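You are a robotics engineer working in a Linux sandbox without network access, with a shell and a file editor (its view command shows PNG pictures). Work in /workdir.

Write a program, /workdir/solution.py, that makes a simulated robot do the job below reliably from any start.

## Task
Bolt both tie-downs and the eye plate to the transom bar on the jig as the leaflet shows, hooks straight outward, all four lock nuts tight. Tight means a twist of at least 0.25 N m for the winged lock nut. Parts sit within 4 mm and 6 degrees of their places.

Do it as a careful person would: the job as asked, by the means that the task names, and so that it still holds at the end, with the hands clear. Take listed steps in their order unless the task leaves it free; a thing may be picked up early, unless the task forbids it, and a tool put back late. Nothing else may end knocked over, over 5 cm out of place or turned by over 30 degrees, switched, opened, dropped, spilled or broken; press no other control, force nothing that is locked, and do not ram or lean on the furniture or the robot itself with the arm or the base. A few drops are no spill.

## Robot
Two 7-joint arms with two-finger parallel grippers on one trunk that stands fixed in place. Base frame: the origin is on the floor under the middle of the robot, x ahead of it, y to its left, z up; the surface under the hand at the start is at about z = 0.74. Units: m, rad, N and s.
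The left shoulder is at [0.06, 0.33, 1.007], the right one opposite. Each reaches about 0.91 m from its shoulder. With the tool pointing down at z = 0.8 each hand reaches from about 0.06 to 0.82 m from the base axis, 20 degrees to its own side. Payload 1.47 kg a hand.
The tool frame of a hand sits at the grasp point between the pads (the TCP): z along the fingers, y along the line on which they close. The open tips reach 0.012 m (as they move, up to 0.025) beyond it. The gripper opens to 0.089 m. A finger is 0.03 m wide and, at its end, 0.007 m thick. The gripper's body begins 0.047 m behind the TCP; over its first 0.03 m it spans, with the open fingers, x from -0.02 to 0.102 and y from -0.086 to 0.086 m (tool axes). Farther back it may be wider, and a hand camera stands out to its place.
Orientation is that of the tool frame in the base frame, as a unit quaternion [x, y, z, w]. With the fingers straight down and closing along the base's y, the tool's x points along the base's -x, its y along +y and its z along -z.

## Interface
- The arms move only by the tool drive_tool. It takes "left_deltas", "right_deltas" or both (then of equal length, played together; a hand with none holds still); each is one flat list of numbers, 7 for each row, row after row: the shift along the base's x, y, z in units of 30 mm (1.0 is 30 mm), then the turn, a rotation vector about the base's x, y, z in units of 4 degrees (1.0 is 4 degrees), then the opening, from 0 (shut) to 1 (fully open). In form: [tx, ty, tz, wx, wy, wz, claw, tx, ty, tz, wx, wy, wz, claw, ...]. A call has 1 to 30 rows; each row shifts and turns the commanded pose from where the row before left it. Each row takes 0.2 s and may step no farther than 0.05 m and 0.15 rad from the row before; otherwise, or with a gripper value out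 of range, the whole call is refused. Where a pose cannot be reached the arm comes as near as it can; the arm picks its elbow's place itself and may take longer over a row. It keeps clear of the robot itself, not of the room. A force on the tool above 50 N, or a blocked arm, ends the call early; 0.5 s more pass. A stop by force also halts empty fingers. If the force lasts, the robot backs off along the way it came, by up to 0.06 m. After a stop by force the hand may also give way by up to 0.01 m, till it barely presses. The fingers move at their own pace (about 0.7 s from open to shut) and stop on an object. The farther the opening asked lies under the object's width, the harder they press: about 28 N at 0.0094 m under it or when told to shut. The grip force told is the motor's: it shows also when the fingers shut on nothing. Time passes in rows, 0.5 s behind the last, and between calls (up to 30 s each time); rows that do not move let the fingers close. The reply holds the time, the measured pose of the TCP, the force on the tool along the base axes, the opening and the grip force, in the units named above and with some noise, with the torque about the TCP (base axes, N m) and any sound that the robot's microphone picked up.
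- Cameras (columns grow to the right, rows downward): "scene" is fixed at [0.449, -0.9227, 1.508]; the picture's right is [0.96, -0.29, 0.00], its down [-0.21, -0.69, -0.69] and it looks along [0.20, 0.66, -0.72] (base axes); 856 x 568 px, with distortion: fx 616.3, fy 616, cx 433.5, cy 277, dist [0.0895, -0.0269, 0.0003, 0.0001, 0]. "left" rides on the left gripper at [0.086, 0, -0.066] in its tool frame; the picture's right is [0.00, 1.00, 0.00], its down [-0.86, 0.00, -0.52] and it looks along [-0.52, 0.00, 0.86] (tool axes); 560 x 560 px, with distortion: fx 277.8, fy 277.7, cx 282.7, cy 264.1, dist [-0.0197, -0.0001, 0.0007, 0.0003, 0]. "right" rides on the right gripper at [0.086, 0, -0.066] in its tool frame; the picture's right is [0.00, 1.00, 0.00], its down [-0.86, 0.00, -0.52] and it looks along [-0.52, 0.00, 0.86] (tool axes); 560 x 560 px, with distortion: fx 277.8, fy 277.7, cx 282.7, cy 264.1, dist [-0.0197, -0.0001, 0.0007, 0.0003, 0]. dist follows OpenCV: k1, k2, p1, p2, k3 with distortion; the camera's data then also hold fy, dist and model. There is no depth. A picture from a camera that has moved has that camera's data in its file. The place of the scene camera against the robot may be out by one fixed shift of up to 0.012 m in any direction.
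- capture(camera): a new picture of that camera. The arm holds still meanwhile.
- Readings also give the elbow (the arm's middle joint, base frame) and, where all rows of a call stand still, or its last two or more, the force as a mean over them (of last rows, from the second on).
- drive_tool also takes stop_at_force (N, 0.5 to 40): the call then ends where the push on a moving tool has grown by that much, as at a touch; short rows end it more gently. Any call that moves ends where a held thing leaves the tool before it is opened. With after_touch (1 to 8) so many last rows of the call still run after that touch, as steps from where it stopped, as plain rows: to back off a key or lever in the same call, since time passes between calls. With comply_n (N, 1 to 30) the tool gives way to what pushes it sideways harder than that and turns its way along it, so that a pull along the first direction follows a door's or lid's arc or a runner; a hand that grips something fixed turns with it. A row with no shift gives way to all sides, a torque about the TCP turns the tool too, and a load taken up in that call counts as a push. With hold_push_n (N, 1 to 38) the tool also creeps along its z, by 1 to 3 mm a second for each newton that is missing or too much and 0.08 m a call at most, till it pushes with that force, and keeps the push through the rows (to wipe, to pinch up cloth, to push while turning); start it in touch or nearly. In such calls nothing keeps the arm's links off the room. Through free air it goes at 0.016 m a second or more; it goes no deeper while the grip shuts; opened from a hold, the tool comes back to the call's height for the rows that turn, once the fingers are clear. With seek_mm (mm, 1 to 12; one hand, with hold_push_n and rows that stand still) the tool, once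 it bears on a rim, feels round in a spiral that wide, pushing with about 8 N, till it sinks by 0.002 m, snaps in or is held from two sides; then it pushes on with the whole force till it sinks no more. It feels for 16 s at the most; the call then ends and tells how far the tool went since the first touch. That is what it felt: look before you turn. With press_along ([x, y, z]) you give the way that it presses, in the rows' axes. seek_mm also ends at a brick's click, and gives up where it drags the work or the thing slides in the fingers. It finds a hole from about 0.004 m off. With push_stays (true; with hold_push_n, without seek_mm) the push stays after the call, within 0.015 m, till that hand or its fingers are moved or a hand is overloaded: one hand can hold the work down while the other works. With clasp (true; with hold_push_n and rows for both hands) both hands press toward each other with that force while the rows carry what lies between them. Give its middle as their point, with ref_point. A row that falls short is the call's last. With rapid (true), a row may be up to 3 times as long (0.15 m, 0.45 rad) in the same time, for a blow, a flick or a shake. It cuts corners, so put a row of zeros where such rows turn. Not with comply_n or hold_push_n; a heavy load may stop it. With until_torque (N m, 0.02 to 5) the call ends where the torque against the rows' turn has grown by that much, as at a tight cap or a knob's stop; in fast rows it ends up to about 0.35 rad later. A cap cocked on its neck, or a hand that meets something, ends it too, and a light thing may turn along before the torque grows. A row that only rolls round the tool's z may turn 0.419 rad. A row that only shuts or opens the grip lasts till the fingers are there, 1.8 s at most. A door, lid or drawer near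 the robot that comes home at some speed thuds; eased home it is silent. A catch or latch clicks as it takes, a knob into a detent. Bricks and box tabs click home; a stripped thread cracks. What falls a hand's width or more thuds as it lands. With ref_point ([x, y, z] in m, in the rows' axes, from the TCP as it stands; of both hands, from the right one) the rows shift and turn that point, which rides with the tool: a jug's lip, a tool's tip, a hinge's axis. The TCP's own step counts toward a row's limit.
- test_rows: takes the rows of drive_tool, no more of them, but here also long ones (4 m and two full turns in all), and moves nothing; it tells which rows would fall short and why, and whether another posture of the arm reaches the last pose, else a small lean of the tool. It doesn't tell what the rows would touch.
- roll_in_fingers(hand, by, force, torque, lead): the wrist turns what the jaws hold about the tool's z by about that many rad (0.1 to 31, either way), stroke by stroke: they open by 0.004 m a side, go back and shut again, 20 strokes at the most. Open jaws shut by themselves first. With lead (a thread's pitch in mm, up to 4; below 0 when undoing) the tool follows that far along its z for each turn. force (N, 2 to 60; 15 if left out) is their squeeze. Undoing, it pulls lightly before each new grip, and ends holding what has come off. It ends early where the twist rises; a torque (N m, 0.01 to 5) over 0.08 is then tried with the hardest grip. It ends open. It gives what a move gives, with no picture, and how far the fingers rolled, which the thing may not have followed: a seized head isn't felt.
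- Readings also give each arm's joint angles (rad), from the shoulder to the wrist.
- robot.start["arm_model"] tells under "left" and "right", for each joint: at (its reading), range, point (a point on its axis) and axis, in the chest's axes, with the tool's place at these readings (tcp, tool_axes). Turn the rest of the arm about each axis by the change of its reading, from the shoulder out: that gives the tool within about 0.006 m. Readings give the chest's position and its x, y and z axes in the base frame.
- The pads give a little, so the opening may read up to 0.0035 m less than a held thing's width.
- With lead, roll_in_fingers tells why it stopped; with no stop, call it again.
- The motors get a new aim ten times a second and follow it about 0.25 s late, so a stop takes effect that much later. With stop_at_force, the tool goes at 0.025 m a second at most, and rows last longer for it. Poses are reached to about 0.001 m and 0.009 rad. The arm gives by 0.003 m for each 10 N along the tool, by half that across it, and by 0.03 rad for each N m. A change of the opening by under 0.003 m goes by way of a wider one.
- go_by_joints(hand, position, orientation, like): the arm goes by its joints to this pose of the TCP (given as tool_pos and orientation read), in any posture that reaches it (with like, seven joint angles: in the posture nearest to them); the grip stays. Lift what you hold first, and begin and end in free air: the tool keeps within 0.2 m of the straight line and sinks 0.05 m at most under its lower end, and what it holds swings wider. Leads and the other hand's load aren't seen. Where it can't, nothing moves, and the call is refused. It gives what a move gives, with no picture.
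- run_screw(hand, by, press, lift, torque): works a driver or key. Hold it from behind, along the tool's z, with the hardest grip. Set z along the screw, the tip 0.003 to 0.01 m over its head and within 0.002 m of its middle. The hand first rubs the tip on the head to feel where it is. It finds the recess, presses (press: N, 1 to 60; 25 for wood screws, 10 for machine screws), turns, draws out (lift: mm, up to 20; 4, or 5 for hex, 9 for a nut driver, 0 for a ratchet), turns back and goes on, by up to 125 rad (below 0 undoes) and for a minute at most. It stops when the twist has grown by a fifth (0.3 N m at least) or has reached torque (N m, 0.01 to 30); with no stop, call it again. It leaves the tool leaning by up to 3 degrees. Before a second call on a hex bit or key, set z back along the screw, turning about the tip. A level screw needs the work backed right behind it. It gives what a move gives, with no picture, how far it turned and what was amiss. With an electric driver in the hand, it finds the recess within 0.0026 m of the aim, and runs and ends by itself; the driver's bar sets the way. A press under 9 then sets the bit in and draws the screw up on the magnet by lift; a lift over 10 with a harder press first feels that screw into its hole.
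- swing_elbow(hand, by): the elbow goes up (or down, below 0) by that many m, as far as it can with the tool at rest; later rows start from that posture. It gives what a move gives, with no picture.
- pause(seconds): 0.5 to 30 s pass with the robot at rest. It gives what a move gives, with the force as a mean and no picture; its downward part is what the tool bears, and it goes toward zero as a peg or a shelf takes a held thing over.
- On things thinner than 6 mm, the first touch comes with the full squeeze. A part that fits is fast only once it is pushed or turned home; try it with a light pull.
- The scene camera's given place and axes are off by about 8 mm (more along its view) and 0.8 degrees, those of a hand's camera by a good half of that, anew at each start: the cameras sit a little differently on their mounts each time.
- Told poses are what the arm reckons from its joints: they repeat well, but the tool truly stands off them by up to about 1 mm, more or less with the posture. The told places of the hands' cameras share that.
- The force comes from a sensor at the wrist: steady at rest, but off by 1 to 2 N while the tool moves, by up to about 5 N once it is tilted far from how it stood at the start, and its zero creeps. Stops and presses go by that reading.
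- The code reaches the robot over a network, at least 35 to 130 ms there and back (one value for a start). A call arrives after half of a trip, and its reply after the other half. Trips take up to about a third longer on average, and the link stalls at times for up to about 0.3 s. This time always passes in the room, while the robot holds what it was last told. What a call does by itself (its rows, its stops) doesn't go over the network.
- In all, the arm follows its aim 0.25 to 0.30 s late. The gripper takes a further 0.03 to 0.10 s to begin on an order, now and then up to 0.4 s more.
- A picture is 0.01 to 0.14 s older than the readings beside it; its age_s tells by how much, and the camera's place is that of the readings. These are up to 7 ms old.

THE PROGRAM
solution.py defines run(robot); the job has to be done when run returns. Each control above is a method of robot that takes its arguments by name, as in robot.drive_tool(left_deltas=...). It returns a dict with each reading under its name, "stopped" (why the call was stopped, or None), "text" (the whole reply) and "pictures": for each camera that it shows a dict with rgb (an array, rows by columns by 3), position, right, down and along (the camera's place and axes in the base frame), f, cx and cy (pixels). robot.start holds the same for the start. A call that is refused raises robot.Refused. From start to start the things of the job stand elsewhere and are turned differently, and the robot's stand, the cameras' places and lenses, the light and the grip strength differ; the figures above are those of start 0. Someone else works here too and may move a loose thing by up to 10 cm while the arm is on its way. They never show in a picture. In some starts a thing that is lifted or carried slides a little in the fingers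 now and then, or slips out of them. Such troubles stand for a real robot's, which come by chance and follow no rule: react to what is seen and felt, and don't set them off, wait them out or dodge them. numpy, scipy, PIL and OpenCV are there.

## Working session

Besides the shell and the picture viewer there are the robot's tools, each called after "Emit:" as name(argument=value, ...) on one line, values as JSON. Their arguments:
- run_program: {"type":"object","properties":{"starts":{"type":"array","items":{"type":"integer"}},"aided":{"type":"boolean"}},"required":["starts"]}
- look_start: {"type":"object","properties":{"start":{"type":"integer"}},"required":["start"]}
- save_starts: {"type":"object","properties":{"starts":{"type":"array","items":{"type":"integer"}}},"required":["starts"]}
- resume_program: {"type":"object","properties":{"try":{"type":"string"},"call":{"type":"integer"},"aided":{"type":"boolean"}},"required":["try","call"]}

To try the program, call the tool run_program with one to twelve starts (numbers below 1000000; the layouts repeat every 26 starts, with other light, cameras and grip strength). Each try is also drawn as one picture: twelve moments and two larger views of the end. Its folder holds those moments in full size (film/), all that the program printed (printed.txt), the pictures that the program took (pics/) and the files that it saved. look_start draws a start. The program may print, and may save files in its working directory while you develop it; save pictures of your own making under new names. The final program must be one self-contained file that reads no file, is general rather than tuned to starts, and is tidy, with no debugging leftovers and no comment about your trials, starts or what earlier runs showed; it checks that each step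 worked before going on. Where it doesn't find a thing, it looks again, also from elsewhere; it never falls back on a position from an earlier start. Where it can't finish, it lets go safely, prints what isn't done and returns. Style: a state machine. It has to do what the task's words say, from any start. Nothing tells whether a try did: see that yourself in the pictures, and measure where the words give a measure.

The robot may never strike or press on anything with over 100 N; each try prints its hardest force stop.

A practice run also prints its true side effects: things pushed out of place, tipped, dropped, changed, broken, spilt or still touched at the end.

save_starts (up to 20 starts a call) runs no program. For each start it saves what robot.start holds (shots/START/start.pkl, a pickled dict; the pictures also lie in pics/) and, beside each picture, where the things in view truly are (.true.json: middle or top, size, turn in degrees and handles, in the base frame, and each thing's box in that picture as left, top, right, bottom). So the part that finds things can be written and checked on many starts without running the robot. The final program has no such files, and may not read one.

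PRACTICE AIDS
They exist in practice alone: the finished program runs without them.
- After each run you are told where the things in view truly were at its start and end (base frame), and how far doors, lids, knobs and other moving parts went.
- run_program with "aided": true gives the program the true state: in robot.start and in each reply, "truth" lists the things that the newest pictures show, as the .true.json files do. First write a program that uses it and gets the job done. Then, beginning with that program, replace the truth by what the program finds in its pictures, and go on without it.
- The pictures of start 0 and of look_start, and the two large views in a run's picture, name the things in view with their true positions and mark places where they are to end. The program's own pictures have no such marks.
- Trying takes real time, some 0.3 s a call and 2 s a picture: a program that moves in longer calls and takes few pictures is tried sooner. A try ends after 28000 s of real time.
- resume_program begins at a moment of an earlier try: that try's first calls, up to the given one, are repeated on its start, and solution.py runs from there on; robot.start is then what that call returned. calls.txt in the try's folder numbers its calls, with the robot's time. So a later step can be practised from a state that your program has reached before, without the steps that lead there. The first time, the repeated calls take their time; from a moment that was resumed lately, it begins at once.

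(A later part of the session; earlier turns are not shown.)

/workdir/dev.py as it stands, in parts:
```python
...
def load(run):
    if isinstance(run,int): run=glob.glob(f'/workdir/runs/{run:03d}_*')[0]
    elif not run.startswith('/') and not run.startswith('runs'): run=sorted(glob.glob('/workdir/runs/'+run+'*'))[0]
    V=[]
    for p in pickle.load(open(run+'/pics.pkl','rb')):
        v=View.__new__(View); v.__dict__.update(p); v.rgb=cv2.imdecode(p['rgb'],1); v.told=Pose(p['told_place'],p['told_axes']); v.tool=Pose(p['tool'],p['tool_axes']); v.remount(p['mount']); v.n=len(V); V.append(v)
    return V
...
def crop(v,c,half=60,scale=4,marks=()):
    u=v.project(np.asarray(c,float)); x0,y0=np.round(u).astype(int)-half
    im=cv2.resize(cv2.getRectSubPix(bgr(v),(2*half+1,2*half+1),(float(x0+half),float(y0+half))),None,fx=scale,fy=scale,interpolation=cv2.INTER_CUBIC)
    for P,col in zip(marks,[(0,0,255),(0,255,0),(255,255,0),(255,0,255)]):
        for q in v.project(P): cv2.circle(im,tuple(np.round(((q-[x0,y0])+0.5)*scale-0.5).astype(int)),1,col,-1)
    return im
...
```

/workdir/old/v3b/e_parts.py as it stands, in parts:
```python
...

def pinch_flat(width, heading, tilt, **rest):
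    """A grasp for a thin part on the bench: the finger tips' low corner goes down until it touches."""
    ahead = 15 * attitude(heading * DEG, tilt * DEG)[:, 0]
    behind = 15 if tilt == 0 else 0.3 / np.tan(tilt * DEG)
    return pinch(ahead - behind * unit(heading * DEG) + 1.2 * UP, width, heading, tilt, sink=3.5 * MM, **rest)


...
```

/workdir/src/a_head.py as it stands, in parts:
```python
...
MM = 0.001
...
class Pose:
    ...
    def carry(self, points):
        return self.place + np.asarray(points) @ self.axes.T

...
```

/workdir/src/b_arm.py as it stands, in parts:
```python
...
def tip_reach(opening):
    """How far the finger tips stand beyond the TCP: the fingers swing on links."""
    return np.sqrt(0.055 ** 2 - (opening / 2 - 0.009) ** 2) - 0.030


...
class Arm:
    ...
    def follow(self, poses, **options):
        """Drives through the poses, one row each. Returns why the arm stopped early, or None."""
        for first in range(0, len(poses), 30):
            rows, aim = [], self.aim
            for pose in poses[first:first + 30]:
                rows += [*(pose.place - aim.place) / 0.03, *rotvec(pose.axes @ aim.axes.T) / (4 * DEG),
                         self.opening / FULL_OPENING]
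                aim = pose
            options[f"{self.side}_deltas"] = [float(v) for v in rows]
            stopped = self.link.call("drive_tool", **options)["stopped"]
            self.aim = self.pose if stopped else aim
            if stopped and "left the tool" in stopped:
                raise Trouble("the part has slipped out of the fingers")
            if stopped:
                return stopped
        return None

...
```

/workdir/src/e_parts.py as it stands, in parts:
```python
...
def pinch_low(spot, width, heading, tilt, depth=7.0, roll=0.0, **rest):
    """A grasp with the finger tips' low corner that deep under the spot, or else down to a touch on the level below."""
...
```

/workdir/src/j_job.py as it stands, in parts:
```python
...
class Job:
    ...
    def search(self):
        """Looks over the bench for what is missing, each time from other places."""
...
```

View /workdir/view/a.png

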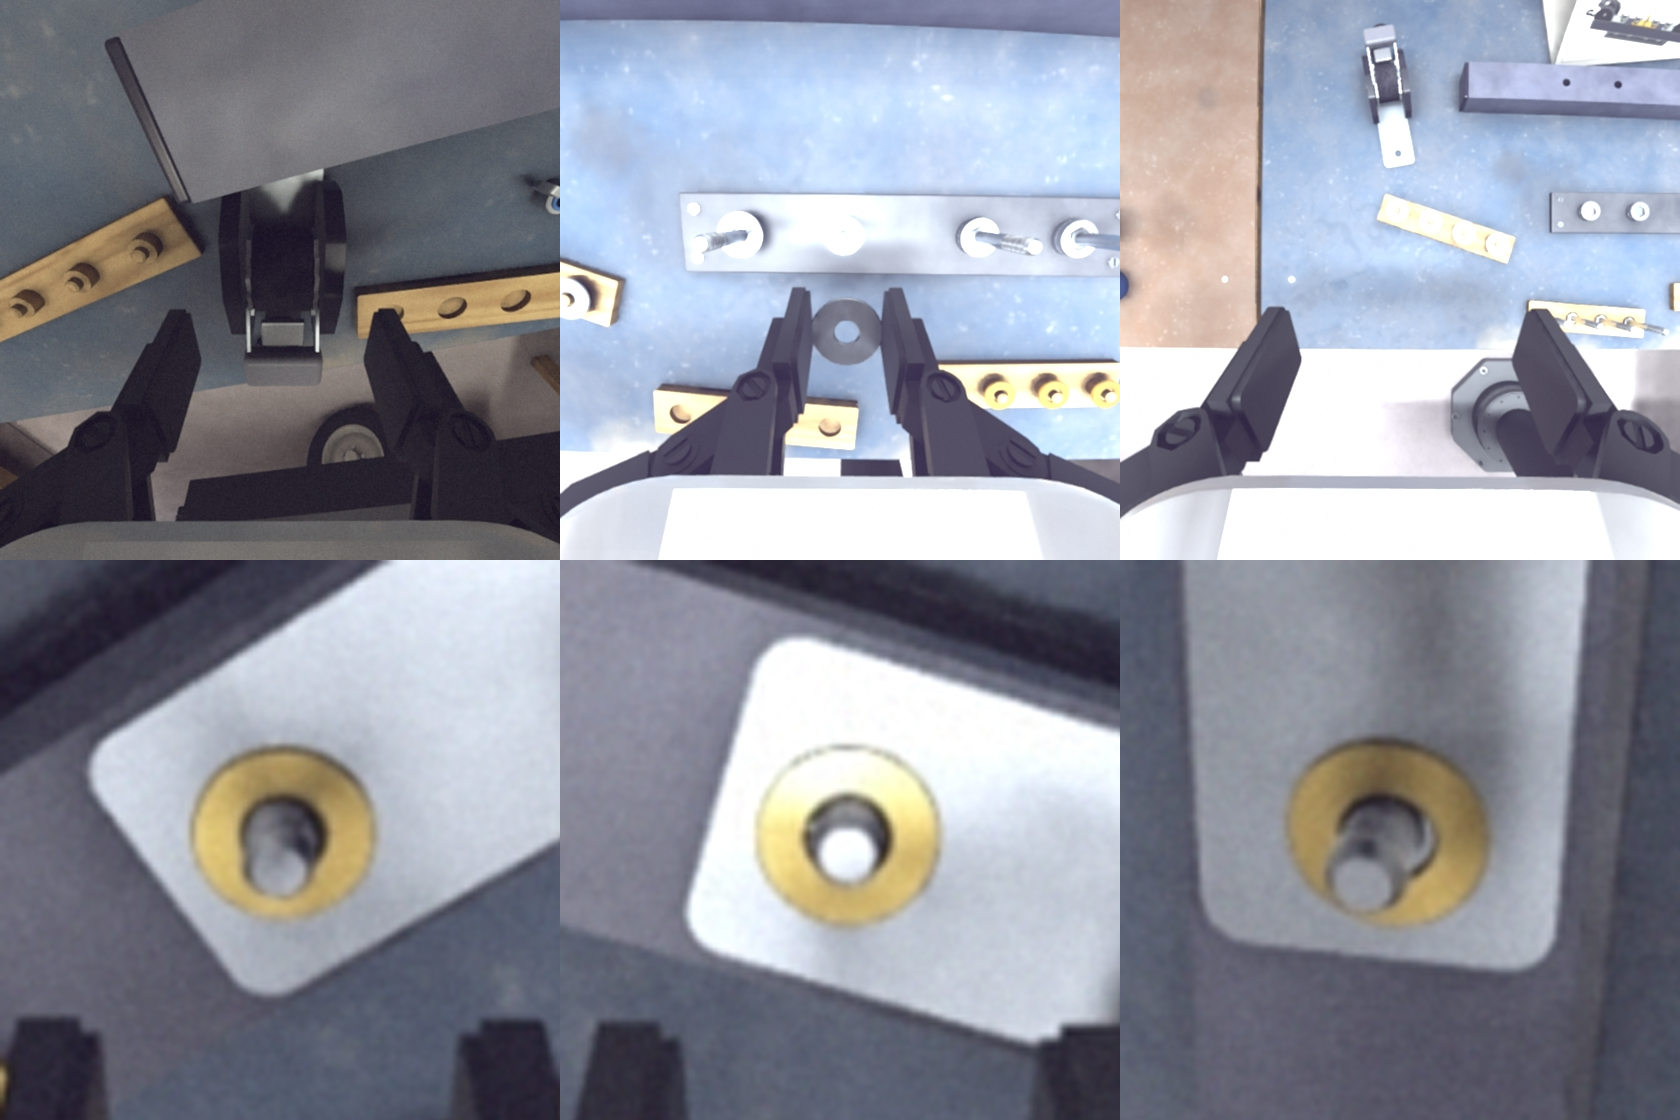

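```bash
cd /workdir; sed -n 1,190p src/d_find.py | awk '/^def sweep/{skip=1} /^def fit|^def sight|^def on_level|^ON_LEVEL/{skip=0} !skip'
```

```text
# ---------------------------------------------------------------- finding things by their edges

LAYER = 3 * MM


def ring(x, z, radius, count=20, arc=(0, 360)):
    """A level circle round (x, 0, z), in mm, as rows of a point and the edge's direction there."""
    angles = (arc[0] + (np.arange(count) + 0.5) / count * (arc[1] - arc[0])) * DEG
    return np.array([[*((radius * unit(a) + [x, 0, z]) * MM), *unit(a + np.pi / 2)] for a in angles])


def stroke(start, end, count):
    """A straight edge between two points given in mm."""
    start, end = np.array(start, float), np.array(end, float)
    way = (end - start) / np.linalg.norm(end - start)
    return np.array([[*((start + share * (end - start)) * MM), *way] for share in (np.arange(count) + 0.5) / count])


def outline(corners):
    return np.vstack([stroke(a, b, round(np.linalg.norm(np.subtract(a, b)) / 3)) for a, b in zip(corners, corners[1:])])


def frame(length, width, z, corner=2.0):
    """The edges of a level rectangle, without its corners."""
    a, b = length / 2, width / 2
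    return np.vstack([stroke((corner - a, s * b, z), (a - corner, s * b, z), 24) for s in (-1, 1)]
                     + [stroke((s * a, corner - b, z), (s * a, b - corner, z), 8) for s in (-1, 1)])


def carried(pose, edges):
    return np.hstack([pose.carry(edges[:, :3]), edges[:, 3:] @ pose.axes.T])


def row_of_four(pitch):
    return (np.arange(4) - 1.5) * pitch


class Shape:
    """A thing's edges in its own frame, and the turn after which they repeat.

    A sweep has to score it at least this high; the contrasts tell it from things with like edges.
    """

    def __init__(self, edges, period, least, contrasts=()):
        self.edges, self.period, self.least, self.contrasts = np.vstack(edges), period, least, contrasts
        self.span = np.hypot(*self.edges[:, :2].T).max()
        self.top = self.edges[self.edges[:, 2] == self.edges[:, 2].max()]

    def laid(self, pose):
        """The shape at a pose over a level; leaning, it has its edges sorted into layers."""
        if pose.axes[2, 2] == 1:
            return self
        edges = carried(pose, self.edges)
        edges[:, 2] = np.round(edges[:, 2] / LAYER) * LAYER
        return Shape([edges], 2 * np.pi, self.least)

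    def looks_right(self, views, pose):
        for lighter, darker, least in self.contrasts:
            steps = np.array([view.tone(pose.carry(lighter[:, :3])) - view.tone(pose.carry(darker[:, :3]))
                              for view in views])
            if np.isnan(steps).all() or np.nanmedian(steps) < least:
                return False
        return True


def fit(views, edges, pose, freedom, reaches=(4, 2, 1.5), about=None):
    """Moves the pose until the edges lie on those of the views.

    freedom tells how far the pose may be off, along and about its own axes or those of the pose about.
    Returns the pose, and the share of the visible edge points that the views confirm.
    """
    freedom = np.asarray(freedom, float)
    free = freedom > 0
    about = about or pose
    inside = about.inverse @ pose
    change = np.zeros(free.sum() + 3 * len(views))

    def posed(change):
        step = np.zeros(6)
        step[free] = change[:free.sum()] * freedom[free]
        return about @ Pose(step[:3], turn(step[3:])) @ inside

    def placed(change):
        points = posed(change).carry(edges[:, :3])
        return [points + slack * 0.5 * MM * (len(views) > 1) for slack in change[free.sum():].reshape(-1, 3)]

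    def misses(change, found):
        return np.concatenate([((view.project(points[ok]) - pixels[ok]) * normals[ok]).sum(1)
                               for view, points, (pixels, normals, _, ok) in zip(views, placed(change), found)])

    for reach in reaches:
        ways = edges[:, 3:] @ posed(change).axes.T
        found = [find_edges(view, points, ways, reach) for view, points in zip(views, placed(change))]
        softness = 0.25 * reach
        change = least_squares(lambda trial: np.r_[misses(trial, found), 0.3 * trial], change,
                               loss="cauchy", f_scale=softness, max_nfev=12).x
    visible = sum(int(seen.sum()) for _, _, seen, _ in found)
    return posed(change), (np.abs(misses(change, found)) < 0.7).sum() / max(visible, 0.5 * len(edges))


def sight(view, edges, pose, freedom, about=None):
    """Like fit, but first tries the whole of the freedom on a grid."""
    about = about or pose
    inside = about.inverse @ pose
    shown = edges[view.sees(pose.carry(edges[:, :3]))]
    if len(shown) < 6:
        return pose, 0.0
    points, ways = inside.carry(shown[:, :3]), shown[:, 3:] @ inside.axes.T
    pitch = 1.5 * np.median(np.linalg.norm(about.carry(points) - view.place, axis=1)) / view.lens[0, 0]
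    steps = [pitch] * 3 + [pitch / np.percentile(np.linalg.norm(np.cross(points, axis), axis=1), 80) for axis in np.eye(3)]
    ticks = [np.linspace(-span, span, 1 + 2 * round(span / step)) if span > step else [0.0]
             for span, step in zip(freedom, steps)]
    shifts = np.array(list(product(*ticks[:3])))
    best = (-np.inf, pose)
    for angles in product(*ticks[3:]):
        turned = about @ Pose((0, 0, 0), turn(angles))
        scores = agreement(view, turned.carry(points), ways @ turned.axes.T, shifts @ about.axes.T).mean(1)
        if scores.max() > best[0]:
            best = (scores.max(), about @ Pose(shifts[scores.argmax()], turn(angles)) @ inside)
    return fit([view], edges, best[1], freedom, (2.5, 1.5), Pose(best[1].carry(pose.inverse.carry(about.place)), about.axes))


def on_level(shift, angle=0.0):
    """The freedom of a thing that stands on something level."""
    return shift, shift, 0, 0, 0, angle


ON_LEVEL = on_level(5 * MM, 5 * DEG)
```

```bash
cd /workdir; awk '/^def find_edges/{p=1} /^def fit/{p=0} p' src/d_find.py; awk '/^def sweep/{p=1} /^def find_edges/{p=0} p' src/d_find.py | head -60; awk '/^def agreement/{p=1} /^def fit/{p=0} p' src/d_find.py | head -16
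```

```text
def find_edges(view, points, ways, reach):
    """Looks across each edge for the strongest step near it: pixels, their normals, visible, found."""
    pixels = view.project(points)
    along = view.project(points + ways * MM) - pixels
    normals = along[:, ::-1] * [1, -1] / (np.linalg.norm(along, axis=1, keepdims=True) + 1e-9)
    steps = np.arange(-reach - 1, reach + 1.01, 0.5)
    profile = view.sample(view.colours, pixels[:, None] + steps[:, None] * normals[:, None])
    slope = np.linalg.norm(profile[:, 2:] - profile[:, :-2], axis=2)
    inner = slope[:, 1:-1]
    peaks = np.where((inner >= slope[:, :-2]) & (inner >= slope[:, 2:]), inner, 0)
    best = (peaks / (1 + (steps[2:-2] / reach) ** 2)).argmax(1)
    rows = np.arange(len(best))
    offset = steps[2:-2][best] + 0.5 * crest(slope[rows, best], inner[rows, best], slope[rows, best + 2])
    visible = view.sees(points)
    distinct = peaks[rows, best] > 0.05 * np.minimum(profile.mean((1, 2)) + 0.12, 0.5)
    return pixels + normals * offset[:, None], normals, visible, visible & distinct


def sweep(views, shape, middle, reach, feet, obstacles):
    """The poses within reach of middle, on any of the levels feet, where the views show the shape, with scores."""
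    pitch = 2 * MM if shape.span > 0.04 else 1.25 * MM
    half = np.ceil((np.asarray(reach) * [1, 1] + shape.span) / pitch).astype(int)
    size = tuple(next_fast_len(2 * h + 1) for h in half)
    corner = np.asarray(middle[:2]) - half * pitch
    x, y = np.meshgrid(*(c + np.arange(n) * pitch for c, n in zip(corner, size)), indexing="ij")

    @cache
    def spectrum(z):
        total, seen, spots = 0, 0, np.dstack([x, y, np.full(size, z + 4 * MM)])[::4, ::4]
        for view in views:
            flat, valid = view.from_above(view.tones, corner, size, pitch, z)
            hidden = obstacles.hide(spots.reshape(-1, 3), view.place).reshape(spots.shape[:2])
            valid = valid & ~hidden.repeat(4, 0).repeat(4, 1)[:size[0], :size[1]]
            total, seen = total + edge_field(flat) * valid, seen + valid
        return fft2((total / np.maximum(seen, 1)).astype(np.complex64))

    best, best_yaw = np.full((len(feet), *size), -1.0), np.zeros((len(feet), *size))
    for yaw in np.linspace(0, shape.period, 1 + int(shape.period * shape.span / (1.6 * pitch)), endpoint=False):
        totals = np.zeros(best.shape, np.complex64)
        for level in np.unique(shape.edges[:, 2]):
            edges = shape.edges[shape.edges[:, 2] == level]
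            cells = np.round(edges[:, :3] @ yawed(yaw).T / pitch).astype(int)
            stencil = np.zeros(size, np.complex64)
            np.add.at(stencil, (cells[:, 0], cells[:, 1]), np.exp(2j * (bearing(edges[:, 3:]) + yaw)))
            totals += np.array([spectrum(round(foot + level, 4)) for foot in feet]) * fft2(stencil).conj()
        score = ifft2(totals).real / len(shape.edges)
        best_yaw[score > best] = yaw
        best = np.maximum(best, score)
    best[:, (np.abs(np.dstack([x, y]) - middle[:2]) > reach).any(2)] = -1
    peaks = np.argwhere((best == maximum_filter(best, (1, 9, 9))) & (best > shape.least))
    peaks = sorted(map(tuple, peaks), key=lambda cell: -best[cell])
    return [(best[k, i, j], Pose((x[i, j], y[i, j], feet[k]), best_yaw[k, i, j])) for k, i, j in peaks]


def agreement(view, points, ways, shifts=np.zeros(3)):
    """How clearly the view shows an edge that runs this way, at each of the points."""
    along = view.project(points + ways * MM) - view.project(points)
    phase = 2 * np.arctan2(along[:, 0], along[:, 1])
    pixels = view.project(points + shifts.reshape(-1, 1, 3))
    return view.sample(view.edges[0], pixels) * np.cos(phase) + view.sample(view.edges[1], pixels) * np.sin(phase)


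def agreement(view, points, ways, shifts=np.zeros(3)):
    """How clearly the view shows an edge that runs this way, at each of the points."""
    along = view.project(points + ways * MM) - view.project(points)
    phase = 2 * np.arctan2(along[:, 0], along[:, 1])
    pixels = view.project(points + shifts.reshape(-1, 1, 3))
    return view.sample(view.edges[0], pixels) * np.cos(phase) + view.sample(view.edges[1], pixels) * np.sin(phase)


def find_edges(view, points, ways, reach):
    """Looks across each edge for the strongest step near it: pixels, their normals, visible, found."""
    pixels = view.project(points)
    along = view.project(points + ways * MM) - pixels
    normals = along[:, ::-1] * [1, -1] / (np.linalg.norm(along, axis=1, keepdims=True) + 1e-9)
    steps = np.arange(-reach - 1, reach + 1.01, 0.5)
    profile = view.sample(view.colours, pixels[:, None] + steps[:, None] * normals[:, None])
    slope = np.linalg.norm(profile[:, 2:] - profile[:, :-2], axis=2)
```

```bash
cd /workdir; cat > t.py <<'E'
import glob,re,collections,numpy as np
R=collections.defaultdict(list); M=collections.Counter(); N=collections.Counter(); Z=collections.defaultdict(list); S=collections.defaultdict(list)
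for d in sorted(glob.glob('runs/02[2568]_*')):
    k=None; first=False
    for l in open(d+'/log.txt'):
        if '-----' in l: k=l.split('----- ')[1][:4]; first=True
        m=re.search(r'\] seat \[.*\] ([\d.]+)',l)
        if m: S[k].append(float(m.group(1)))
        m=re.search(r'above (\w+) \[(.*?)\] TRUE\[(.*?)\] y(\S+) t(\d+)',l)
        if m and first:
            a=np.array(m.group(2).split(),float); t=np.array(m.group(3).split(),float); R[k].append(t); N[k]+=1; first=False
        if 'MISS' in l and 'FORK' not in l: M[k,d[5:]]+=1
for k in R:
    a=np.array(R[k]); r=np.hypot(a[:,0],a[:,1]); print(k,N[k],'err p50/90/max',np.percentile(r,[50,90,100]).round(1),'z<-3:',(a[:,2]<-3).sum(),'seat support p5/25/50',np.percentile(S[k],[5,25,50]).round(2),'miss',[(d,n) for (kk,d),n in M.items() if kk==k])
E
python3 t.py; grep -h "grip \|down \|-----" runs/027_start*/log.txt | head -12 | cut -c1-150; cat x14.py
```

```text
bolt 151 err p50/90/max [0.9 1.8 2.6] z<-3: 3 seat support p5/25/50 [0.62 0.96 1.  ] miss []
wide 137 err p50/90/max [0.8 1.9 4.2] z<-3: 0 seat support p5/25/50 [0.88 1.   1.  ] miss [('028_start116', 3)]
bar  34 err p50/90/max [0.9 1.9 2.5] z<-3: 10 seat support p5/25/50 [0.44 0.73 0.88] miss [('022_start56', 8), ('028_start107', 1)]
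eye  30 err p50/90/max [0.8 1.6 1.9] z<-3: 0 seat support p5/25/50 [0.28 0.97 1.  ] miss []
tie- 55 err p50/90/max [0.8 1.7 2.5] z<-3: 3 seat support p5/25/50 [0.94 1.   1.  ] miss [('025_start88', 2), ('028_start118', 1)]
gold 85 err p50/90/max [1.  1.7 2.9] z<-3: 0 seat support p5/25/50 [0.53 1.   1.  ] miss [('025_start88', 4), ('028_start107', 5), ('028_start123', 2)]
agai 7 err p50/90/max [1.4 2.  2.1] z<-3: 0 seat support p5/25/50 [0.6  0.61 0.76] miss []
wing 4 err p50/90/max [1.5 1.8 1.8] z<-3: 0 seat support p5/25/50 [0.42 0.67 0.75] miss [('025_start88', 1)]
[34 66s]   candidate tie-down (740.0 244.0 740.0 y-9.0 t0.0) 0.95
[34 66s]   candidate tie-down (776.0 -502.0 740.0 y-135.0 t0.0) 0.95
[40 97s] down [-0.53 -0.34  0.46]
[41 98s] grip 23.20 24.00 [-0.1  0.   0.2] 16.2
[44 106s] set down (620.5 -337.9 745.3 y80.4 t0.2) [0.2 0.  0.8]
[316 484s] down [ 0.6  -0.32  0.41]
[317 485s] grip 30.40 32.00 [ 0.2 -0.3 -0.5] 13.8
[320 496s] set down (637.7 -497.3 745.9 y98.1 t0.1) [-0.1 -0.2 -0.3]
[34 65s]   candidate tie-down (740.0 -428.0 740.0 y-85.5 t0.0) 0.95
[34 65s]   candidate tie-down (710.0 300.0 740.0 y85.5 t0.0) 0.95
[40 97s] down [-0.68  0.78 -0.14]
[41 98s] grip 23.20 24.00 [ 0.  -0.5 -0.1] 13.3
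# flat pinch variants
import random
def main(job):
    key=int(job.arms[0].pose.place[2]*1e4); random.seed(key)
    job.survey(); job.search(); B=job.bench
    for K in (GOLD,WIDE):
        job.plan=job.planner.next_step(K); t=job.thing; arm=job.arm
        job.approach(); job.pick()
        O=Obstacles(B.besides(t)); S=B.spots
        g=O.gaps(S+0.005*UP,0.09); d=np.hypot(*(S-arm.shoulder).T[:2]); spot=S[np.argmax(g-np.abs(d-0.56)*0.4)]
        job.plan.goal=Pose(spot,(arm.pose@job.held).yaw); job.plan.seat=None; job.set_down()
        combos=list(product((0,8,20,35),(0,1.5,4),('direct','staged','light'))); random.shuffle(combos)
        for tilt,press,how in combos[:18]:
            W=2*K.blocks[0][1,0]/0.9
            try:
                t.pose=Pose(t.pose.place,arm.outward(t.pose.place)); gr=job.plan.grasp=pinch_flat(W/MM,0,tilt,room=7)
                if job.approach() is not State.PICK:
                    if not job.look_around(): break
                    t.pose=Pose(t.pose.place,arm.outward(t.pose.place)); job.approach()
                tool=t.pose@gr.tool
                if not lower(arm,tool,5,4*MM): arm.move(arm.aim-gr.sink*UP,step=.5*MM,stop_at_force=3)
                if press: arm.move(arm.aim-press*MM*UP,rest=1)
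                f0=arm.reading('ft_force')[2]; z0=(arm.pose.place-tool.place)[2]/MM; ws=[]
                for w in dict(direct=[-5.5],staged=[1.5,-2,-5.5],light=[.5,-3])[how]:
                    arm.grip(W+w*MM); ws.append(round((arm.width-W)/MM,1))
                f1=arm.reading('ft_force')[2]; gf=arm.reading('grip_force'); ok=arm.width>W-2*MM
                if random.random()<.3: TAG[0]=f'gripped {ok} {tilt}'; arm.picture(); TAG[0]=''
                arm.move(arm.aim+0.03*UP,step=0.005); ok2=arm.width>W-2*MM
                arm.move(arm.aim+0.05*UP,arm.aim+0.05*UP+[0,.06,0],arm.aim+0.05*UP-[0,.06,0],arm.aim,step=.04); ok3=arm.width>W-2*MM
                dbg('TRIAL',K.name[:4],tilt,press,how,int(ok),int(ok2),int(ok3),ws,z0,f0,f1,gf)
                arm.move(tool+1.5*MM*UP,step=.01,rest=1)
            except Trouble as e:
                dbg('TRIAL',K.name[:4],tilt,press,how,0,0,0,e)
            try: arm.grip(W+8*MM); arm.move(arm.aim+0.03*UP)
            except Trouble: arm.grip(W+8*MM); arm.move(arm.aim+0.03*UP)
        t.seat=B.seat_for(t)
```

```bash
cd /workdir; for d in runs/027_start*; do echo $d $(grep "set down" $d/log.txt | cut -d'(' -f2 | cut -c1-13 | tr '\n' ' '); grep TRIAL $d/log.txt | sed -E 's/^\[[0-9]+ [0-9]+s\] TRIAL //' | grep -v "^.... 0 " | awk '{print}' | sort -k1,1 -k2,2n | cut -c1-90 | awk '{printf "%s | ", $0} NR%2==0{print ""}'; echo; done | sed -E 's/the part has slipped out of the fingers/SLIP/g' | cut -c1-200; grep -h -A3 "flat\|\] down" runs/028_start123/log.txt | grep -B1 -A2 "grip 2[0-9]\|grip 3[0-9]" | sed -n 1,1p >/dev/null; awk '{n=substr($1,2)+0} n>=178&&n<=240' runs/028_start123/log.txt | grep "down\|grip\|-----\|hover\|stopped" | cut -c1-150
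```

```text
runs/027_start10 620.5 -337.9 637.7 -497.3
gold 8 0 direct 1 1 1 [np.float64(-0.8)] 0.04 0.40 -0.30 13.3 | gold 8 0 staged 1 1 1 [np.float64(1.6), np.float64(-0.8), np.float64(-0.8)] -0.06 -0.10 -0 | 
gold 8 1.50 staged 1 1 1 [np.float64(1.6), np.float64(-0.8), np.float64(-0.8)] -0.16 2.20  | gold 8 4 light 1 1 1 [np.float64(-0.4), np.float64(-0.8)] -0.26 6.50 6.80 7.1 | 
gold 8 4 staged 1 1 1 [np.float64(1.2), np.float64(-0.8), np.float64(-0.8)] 0.04 6.60 6.10 | gold 20 0 staged 0 0 0 SLIP | 
gold 20 1.50 direct 1 1 1 [np.float64(-0.8)] -0.05 3.80 3.80 13.5 | gold 20 1.50 light 1 1 1 [np.float64(0.4), np.float64(-0.8)] -0.25 1.60 3.70 5.8 | 
gold 20 4 direct 1 1 1 [np.float64(-0.8)] -0.15 6.30 5.60 13.0 | gold 20 4 staged 1 1 1 [np.float64(0.8), np.float64(-0.8), np.float64(-0.8)] -0.15 6.60 5. | 
gold 35 0 direct 1 1 1 [np.float64(-0.8)] -0.12 -0.10 -0.10 13.3 | gold 35 0 staged 1 1 1 [np.float64(2.0), np.float64(-0.8), np.float64(-0.8)] -0.02 0.30 2. | 
gold 35 1.50 direct 1 1 1 [np.float64(-0.8)] -0.02 2.70 2.40 15.3 | gold 35 1.50 light 1 1 1 [np.float64(0.8), np.float64(-0.8)] 0.08 2.10 4.20 7.9 | 
gold 35 1.50 staged 1 1 1 [np.float64(1.2), np.float64(-0.8), np.float64(-0.8)] -0.12 2.30 | wide 8 0 direct 1 1 1 [np.float64(-1.6)] -0.20 -0.10 2.00 10.5 | 
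wide 8 0 staged 1 1 1 [np.float64(1.2), np.float64(-1.6), np.float64(-1.6)] -0.30 0.10 2.3 | wide 8 4 direct 0 0 0 SLIP | 
wide 20 0 direct 1 1 1 [np.float64(-1.6)] -0.30 -0.10 1.90 11.4 | wide 20 0 light 1 1 1 [np.float64(0.8), np.float64(-1.6)] -0.00 -0.50 1.60 3.3 | 
wide 20 1.50 light 1 1 1 [np.float64(0.0), np.float64(-1.6)] -0.20 1.80 4.50 4.1 | wide 20 1.50 staged 1 1 1 [np.float64(1.6), np.float64(-1.6), np.float64(-1.6)] -0.30 1.80 | 
wide 20 4 direct 0 0 0 SLIP | wide 20 4 light 1 1 1 [np.float64(0.4), np.float64(-1.6)] -0.40 5.80 7.40 2.7 | 
wide 35 1.50 light 1 1 1 [np.float64(-0.4), np.float64(-1.2)] -0.42 2.80 2.90 6.6 | 
runs/027_start2 614.5 -407.3 695.1 -326.0
gold 8 0 light 0 0 0 [np.float64(0.8), np.float64(-2.4)] -1.36 0.10 2.30 1.7 | gold 8 1.50 direct 0 0 0 SLIP | 
gold 8 1.50 light 1 1 1 [np.float64(-0.1), np.float64(-0.8)] -1.26 2.00 4.60 5.6 | gold 8 1.50 staged 1 1 1 [np.float64(1.2), np.float64(-0.8), np.float64(-0.8)] -1.36 2.20  | 
gold 8 4 direct 0 0 0 SLIP | gold 8 4 light 0 0 0 SLIP | 
gold 20 0 light 1 1 1 [np.float64(0.4), np.float64(-0.8)] -1.25 0.20 0.10 4.7 | gold 20 1.50 light 1 1 1 [np.float64(-0.1), np.float64(-0.8)] -1.65 3.50 3.70 4.5 | 
gold 20 1.50 staged 0 0 0 SLIP | gold 20 4 light 1 1 1 [np.float64(1.2), np.float64(-0.8)] -1.65 6.40 6.90 6.3 | 
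gold 35 0 staged 0 0 0 SLIP | gold 35 1.50 staged 0 0 0 SLIP | 
gold 35 4 light 1 1 1 [np.float64(0.4), np.float64(-0.3)] -1.62 6.90 6.20 6.8 | wide 8 0 staged 1 1 1 [np.float64(2.0), np.float64(-1.6), np.float64(-1.6)] -1.50 0.50 2.4 | 
wide 8 1.50 staged 1 1 1 [np.float64(0.8), np.float64(-1.6), np.float64(-1.6)] -1.70 2.10  | wide 8 4 direct 1 1 1 [np.float64(-1.2)] -1.90 6.30 7.20 11.4 | 
wide 8 4 light 1 1 1 [np.float64(-0.4), np.float64(-1.6)] -2.00 6.30 7.60 3.6 | wide 20 0 direct 1 1 1 [np.float64(-1.6)] -1.90 0.10 1.90 10.6 | 
wide 20 0 light 1 1 1 [np.float64(0.3), np.float64(-1.6)] -1.60 -0.20 2.30 3.2 | wide 20 1.50 light 1 1 1 [np.float64(1.2), np.float64(-1.6)] -1.80 2.10 4.20 4.6 | 
wide 20 4 direct 1 1 1 [np.float64(-1.6)] -2.30 5.50 7.20 9.9 | wide 20 4 light 1 1 1 [np.float64(0.1), np.float64(-1.6)] -1.80 5.90 6.80 5.1 | 
wide 35 1.50 direct 1 1 1 [np.float64(-1.6)] -1.72 2.00 4.20 10.6 | wide 35 1.50 light 0 0 0 SLIP | 
wide 35 4 staged 1 1 1 [np.float64(1.6), np.float64(-1.6), np.float64(-1.6)] -1.82 5.30 6. | 
runs/027_start20 653.7 262.4 7 526.8 3.1 744
gold 8 0 light 1 1 1 [np.float64(-0.1), np.float64(-0.8)] -1.16 0.40 -0.10 7.1 | gold 8 1.50 light 1 1 1 [np.float64(0.4), np.float64(-0.8)] -1.26 3.90 3.10 8.4 | 
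gold 8 4 direct 1 1 1 [np.float64(-0.8)] -1.26 6.00 5.90 15.6 | gold 8 4 staged 1 1 1 [np.float64(0.4), np.float64(-0.8), np.float64(-0.8)] -1.16 5.50 6.1 | 
gold 20 0 direct 1 1 1 [np.float64(-0.8)] -1.05 -0.70 -0.20 16.2 | gold 20 0 light 1 1 1 [np.float64(0.8), np.float64(-0.8)] -1.35 -0.10 2.10 8.4 | 
gold 20 0 staged 1 1 1 [np.float64(0.8), np.float64(-0.8), np.float64(-0.8)] -1.15 0.00 -0 | gold 20 1.50 direct 0 0 0 SLIP | 
gold 20 1.50 light 1 1 1 [np.float64(-0.8), np.float64(-0.8)] -1.45 1.70 3.90 6.3 | gold 20 4 staged 1 1 1 [np.float64(-0.8), np.float64(-0.8), np.float64(-0.8)] -1.35 6.30 5 | 
gold 35 0 direct 1 1 1 [np.float64(-0.8)] -1.12 0.40 0.40 16.1 | gold 35 4 direct 1 1 1 [np.float64(-0.8)] -1.42 6.20 5.50 17.8 | 
gold 35 4 light 1 1 1 [np.float64(-0.8), np.float64(-0.8)] -1.22 6.50 5.90 7.3 | wide 8 0 light 1 1 1 [np.float64(0.3), np.float64(-1.6)] -1.20 1.20 3.40 3.5 | 
wide 8 0 staged 1 1 1 [np.float64(1.2), np.float64(-1.6), np.float64(-1.6)] -1.50 0.80 3.1 | wide 8 1.50 light 0 0 0 SLIP | 
wide 8 1.50 staged 1 1 1 [np.float64(1.2), np.float64(-1.6), np.float64(-1.6)] -1.70 2.60  | wide 8 4 direct 1 1 1 [np.float64(-1.6)] -1.50 7.80 8.70 14.3 | 
wide 20 1.50 staged 0 0 0 SLIP | wide 20 4 direct 0 0 0 SLIP | 
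wide 20 4 light 1 1 1 [np.float64(0.8), np.float64(-1.2)] -1.60 7.40 9.00 3.3 | wide 20 4 staged 1 1 1 [np.float64(1.6), np.float64(-1.6), np.float64(-1.6)] -1.70 7.20 8. | 
wide 35 0 direct 0 0 0 SLIP | wide 35 1.50 light 0 0 0 SLIP | 
wide 35 4 direct 0 0 0 SLIP | wide 35 4 light 0 0 0 SLIP | 

runs/027_start22 609.9 -423.3 523.6 -62.0 7
gold 8 0 light 1 1 1 [np.float64(0.8), np.float64(-0.7)] -1.06 -0.10 0.00 3.9 | gold 8 0 staged 1 1 1 [np.float64(1.2), np.float64(-0.7), np.float64(-0.7)] -1.16 -0.30 -0 | 
gold 8 1.50 direct 1 1 1 [np.float64(-0.7)] -1.36 1.80 3.60 11.2 | gold 8 1.50 light 1 1 1 [np.float64(0.1), np.float64(-0.7)] -1.16 1.70 3.40 5.5 | 
gold 8 4 direct 1 1 1 [np.float64(-0.7)] -1.46 6.70 6.10 10.9 | gold 20 0 light 1 1 1 [np.float64(0.4), np.float64(-0.7)] -1.15 -0.20 -0.60 4.1 | 
gold 20 4 light 1 1 1 [np.float64(0.1), np.float64(-0.7)] -1.05 6.00 5.80 5.6 | gold 20 4 staged 1 1 1 [np.float64(1.2), np.float64(-0.7), np.float64(-0.7)] -1.35 6.20 6. | 
gold 35 0 direct 1 1 1 [np.float64(-0.7)] -1.12 -0.40 0.30 11.0 | gold 35 1.50 light 1 1 1 [np.float64(-0.7), np.float64(-0.7)] -1.22 1.70 3.50 6.3 | 
gold 35 1.50 staged 1 1 1 [np.float64(2.3), np.float64(-0.7), np.float64(-0.7)] -1.22 1.70 | wide 8 0 light 1 1 1 [np.float64(0.6), np.float64(-1.7)] -1.40 0.30 2.40 3.6 | 
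wide 8 0 staged 0 0 0 SLIP | wide 8 1.50 direct 1 1 1 [np.float64(-1.7)] -1.50 2.50 3.10 8.5 | 
wide 8 1.50 light 1 1 1 [np.float64(1.3), np.float64(-1.7)] -1.30 2.80 5.50 3.7 | wide 8 1.50 staged 0 0 0 SLIP | 
wide 20 0 direct 1 1 1 [np.float64(-1.7)] -1.40 0.30 2.40 8.4 | wide 20 0 staged 0 0 0 SLIP | 
wide 20 1.50 direct 0 0 0 SLIP | wide 20 4 direct 1 1 1 [np.float64(-1.7)] -1.60 7.50 8.60 8.1 | 
wide 20 4 light 1 1 1 [np.float64(-0.9), np.float64(-1.7)] -1.40 7.30 8.70 4.3 | wide 35 0 direct 1 1 1 [np.float64(-1.7)] -1.42 0.20 2.00 9.2 | 
wide 35 0 light 1 1 1 [np.float64(0.6), np.float64(-1.7)] -1.42 0.10 0.50 1.7 | wide 35 1.50 staged 1 1 1 [np.float64(2.4), np.float64(-1.7), np.float64(-1.7)] -1.32 2.10 | 
wide 35 4 light 1 1 1 [np.float64(-0.6), np.float64(-1.7)] -1.42 7.00 7.30 2.9 | 
[178 293s] ----- wide washer 1 right (4.8 -0.8 29.4 y-10.0 t20.0) 0.20 (683.9 -113.5 759.8 y10.0 t0.0)
[181 304s] hover (594.7 127.5 740.0 y31.9 t0.0) (594.9 127.4 740.0 y31.9 t0.0) 0.83 TRUE[1.1 0.6 0. ] y35.1 t0
[185 311s] down [-0.24 -0.06 -1.9 ]
[186 312s]   stopped: stopped in row 1 (right hand): the held thing left the tool; the commanded pose is now the measured one
[199 337s] ----- wide washer 1 right (4.6 -1.7 29.4 y-20.0 t20.0) 0.20 (683.9 -113.5 759.8 y20.0 t0.0)
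[205 357s] hover (599.0 126.1 740.0 y41.8 t0.0) (596.6 126.1 740.0 y41.8 t0.0) 0.88 TRUE[1.4 0.9 0. ] y26.2 t0
[209 364s] down [-0.31 -0.32 -2.2 ]
[210 365s] grip 30.80 32.00 [ 0.1 -0.3  1.9] 8.8
[211 366s]   stopped: stopped in row 3 (right hand): the held thing left the tool; the commanded pose is now the measured one
[224 391s] ----- wide washer 1 right (4.8 -0.8 29.4 y-10.0 t20.0) 0.20 (683.9 -113.5 759.8 y10.0 t0.0)
[229 411s] hover (599.5 124.6 740.0 y31.9 t0.0) (597.0 124.4 740.0 y31.9 t0.0) 0.90 TRUE[1.  0.6 0. ] y37.1 t0
[233 418s] down [-0.38 -0.56 -1.9 ]
[234 419s] grip 30.40 32.00 [ 0.2 -0.3  2. ] 8.0
```

```bash
cd /workdir; export OMP_NUM_THREADS=1; grep -A8 "^def pinch_flat" old/v3/e_parts.py; cat > t.py <<'E'
from dev import *
src=open('old/v3/e_parts.py').read(); a=src.index('def pinch_flat'); exec(src[a:src.index('\n\n\n',a)])
for W in (24,32):
  for t in (8,10,20,35):
    for nm,g in (('old',pinch_flat(W,0,t,room=7)),('new',pinch_low((0,0,1),W,0,t,room=7))):
        print(W,t,nm,g.tool.place/MM,'corner',g.tool.carry([-0.015,0,tip_reach(W*MM)])/MM,g.sink)
V=load('028_start115'); ims=[]
for v in V:
    if 'gold washer approach'==v.tag and v.call>440: ims.append(crop(v,(.643,-.426,.741),70,3)); print(v.call,v.q)
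V=load('028_start123')
for v in V:
    if 'wide washer approach'==v.tag and 180<v.call<235: ims.append(crop(v,(.597,.126,.741),70,3)); print(v.call,v.q)
cv2.imwrite('view/a.png',np.vstack([np.hstack(ims[:3]),np.hstack(ims[3:6])]))
E
python3 t.py
```

```text
def pinch_flat(width, heading, tilt, **rest):
    """A grasp for a thin part on the bench: the finger tips' low corner goes down until it touches."""
    ahead = 15 * attitude(heading * DEG, tilt * DEG)[:, 0]
    behind = 15 if tilt == 0 else 0.3 / np.tan(tilt * DEG)
    return pinch(ahead - behind * unit(heading * DEG) + 1.2 * UP, width, heading, tilt, sink=3.5 * MM, **rest)


def pinch_across(x, width, top, low, heading, tilt, roll, **rest):
    """A grasp across a box that lies along x. Rolled, it holds between one side and the far upper edge."""
24 8 old [ 9.2515  0.     27.9632] corner [-2.1346  0.      1.2   ] 0.0035
24 8 new [ 9.2515  0.     27.9632] corner [-2.1346  0.      1.2   ] 0.0035
24 10 old [ 8.7437  0.     28.3443] corner [-1.7014  0.      1.2   ] 0.0035
24 10 new [ 8.7437  0.     28.3443] corner [-1.7014  0.      1.2   ] 0.0035
24 20 old [ 4.7486  0.     29.7457] corner [-0.8242  0.      1.2   ] 0.0035
24 20 new [ 4.7486  0.     29.7457] corner [-0.8242  0.      1.2   ] 0.0035
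24 35 old [-2.4336  0.     30.2154] corner [-0.4284  0.      1.2   ] 0.0035
24 35 new [-2.4336  0.     30.2154] corner [-0.4284  0.      1.2   ] 0.0035
32 8 old [ 9.3023  0.     27.6014] corner [-2.1346  0.      1.2   ] 0.0035
32 8 new [ 9.3023  0.     27.6014] corner [-2.1346  0.      1.2   ] 0.0035
32 10 old [ 8.8072  0.     27.9844] corner [-1.7014  0.      1.2   ] 0.0035
32 10 new [ 8.8072  0.     27.9844] corner [-1.7014  0.      1.2   ] 0.0035
32 20 old [ 4.8736  0.     29.4023] corner [-0.8242  0.      1.2   ] 0.0035
32 20 new [ 4.8736  0.     29.4023] corner [-0.8242  0.      1.2   ] 0.0035
32 35 old [-2.224   0.     29.9161] corner [-0.4284  0.      1.2   ] 0.0035
32 35 new [-2.224   0.     29.9161] corner [-0.4284  0.      1.2   ] 0.0035
445 [-0.267  0.468  0.099  2.054  0.147  0.286 -0.403]
464 [-0.986  0.695  0.822  1.972 -0.632  0.452 -0.175]
483 [ 0.091  0.874 -0.581  1.36  -2.321 -0.81   2.241]
181 [ 0.548  0.813  0.23   1.461 -0.48   0.599  0.658]
205 [ 0.424  0.857  0.401  1.426 -0.674  0.66   0.759]
229 [ 0.417  0.845  0.401  1.442 -0.663  0.648  0.742]
```

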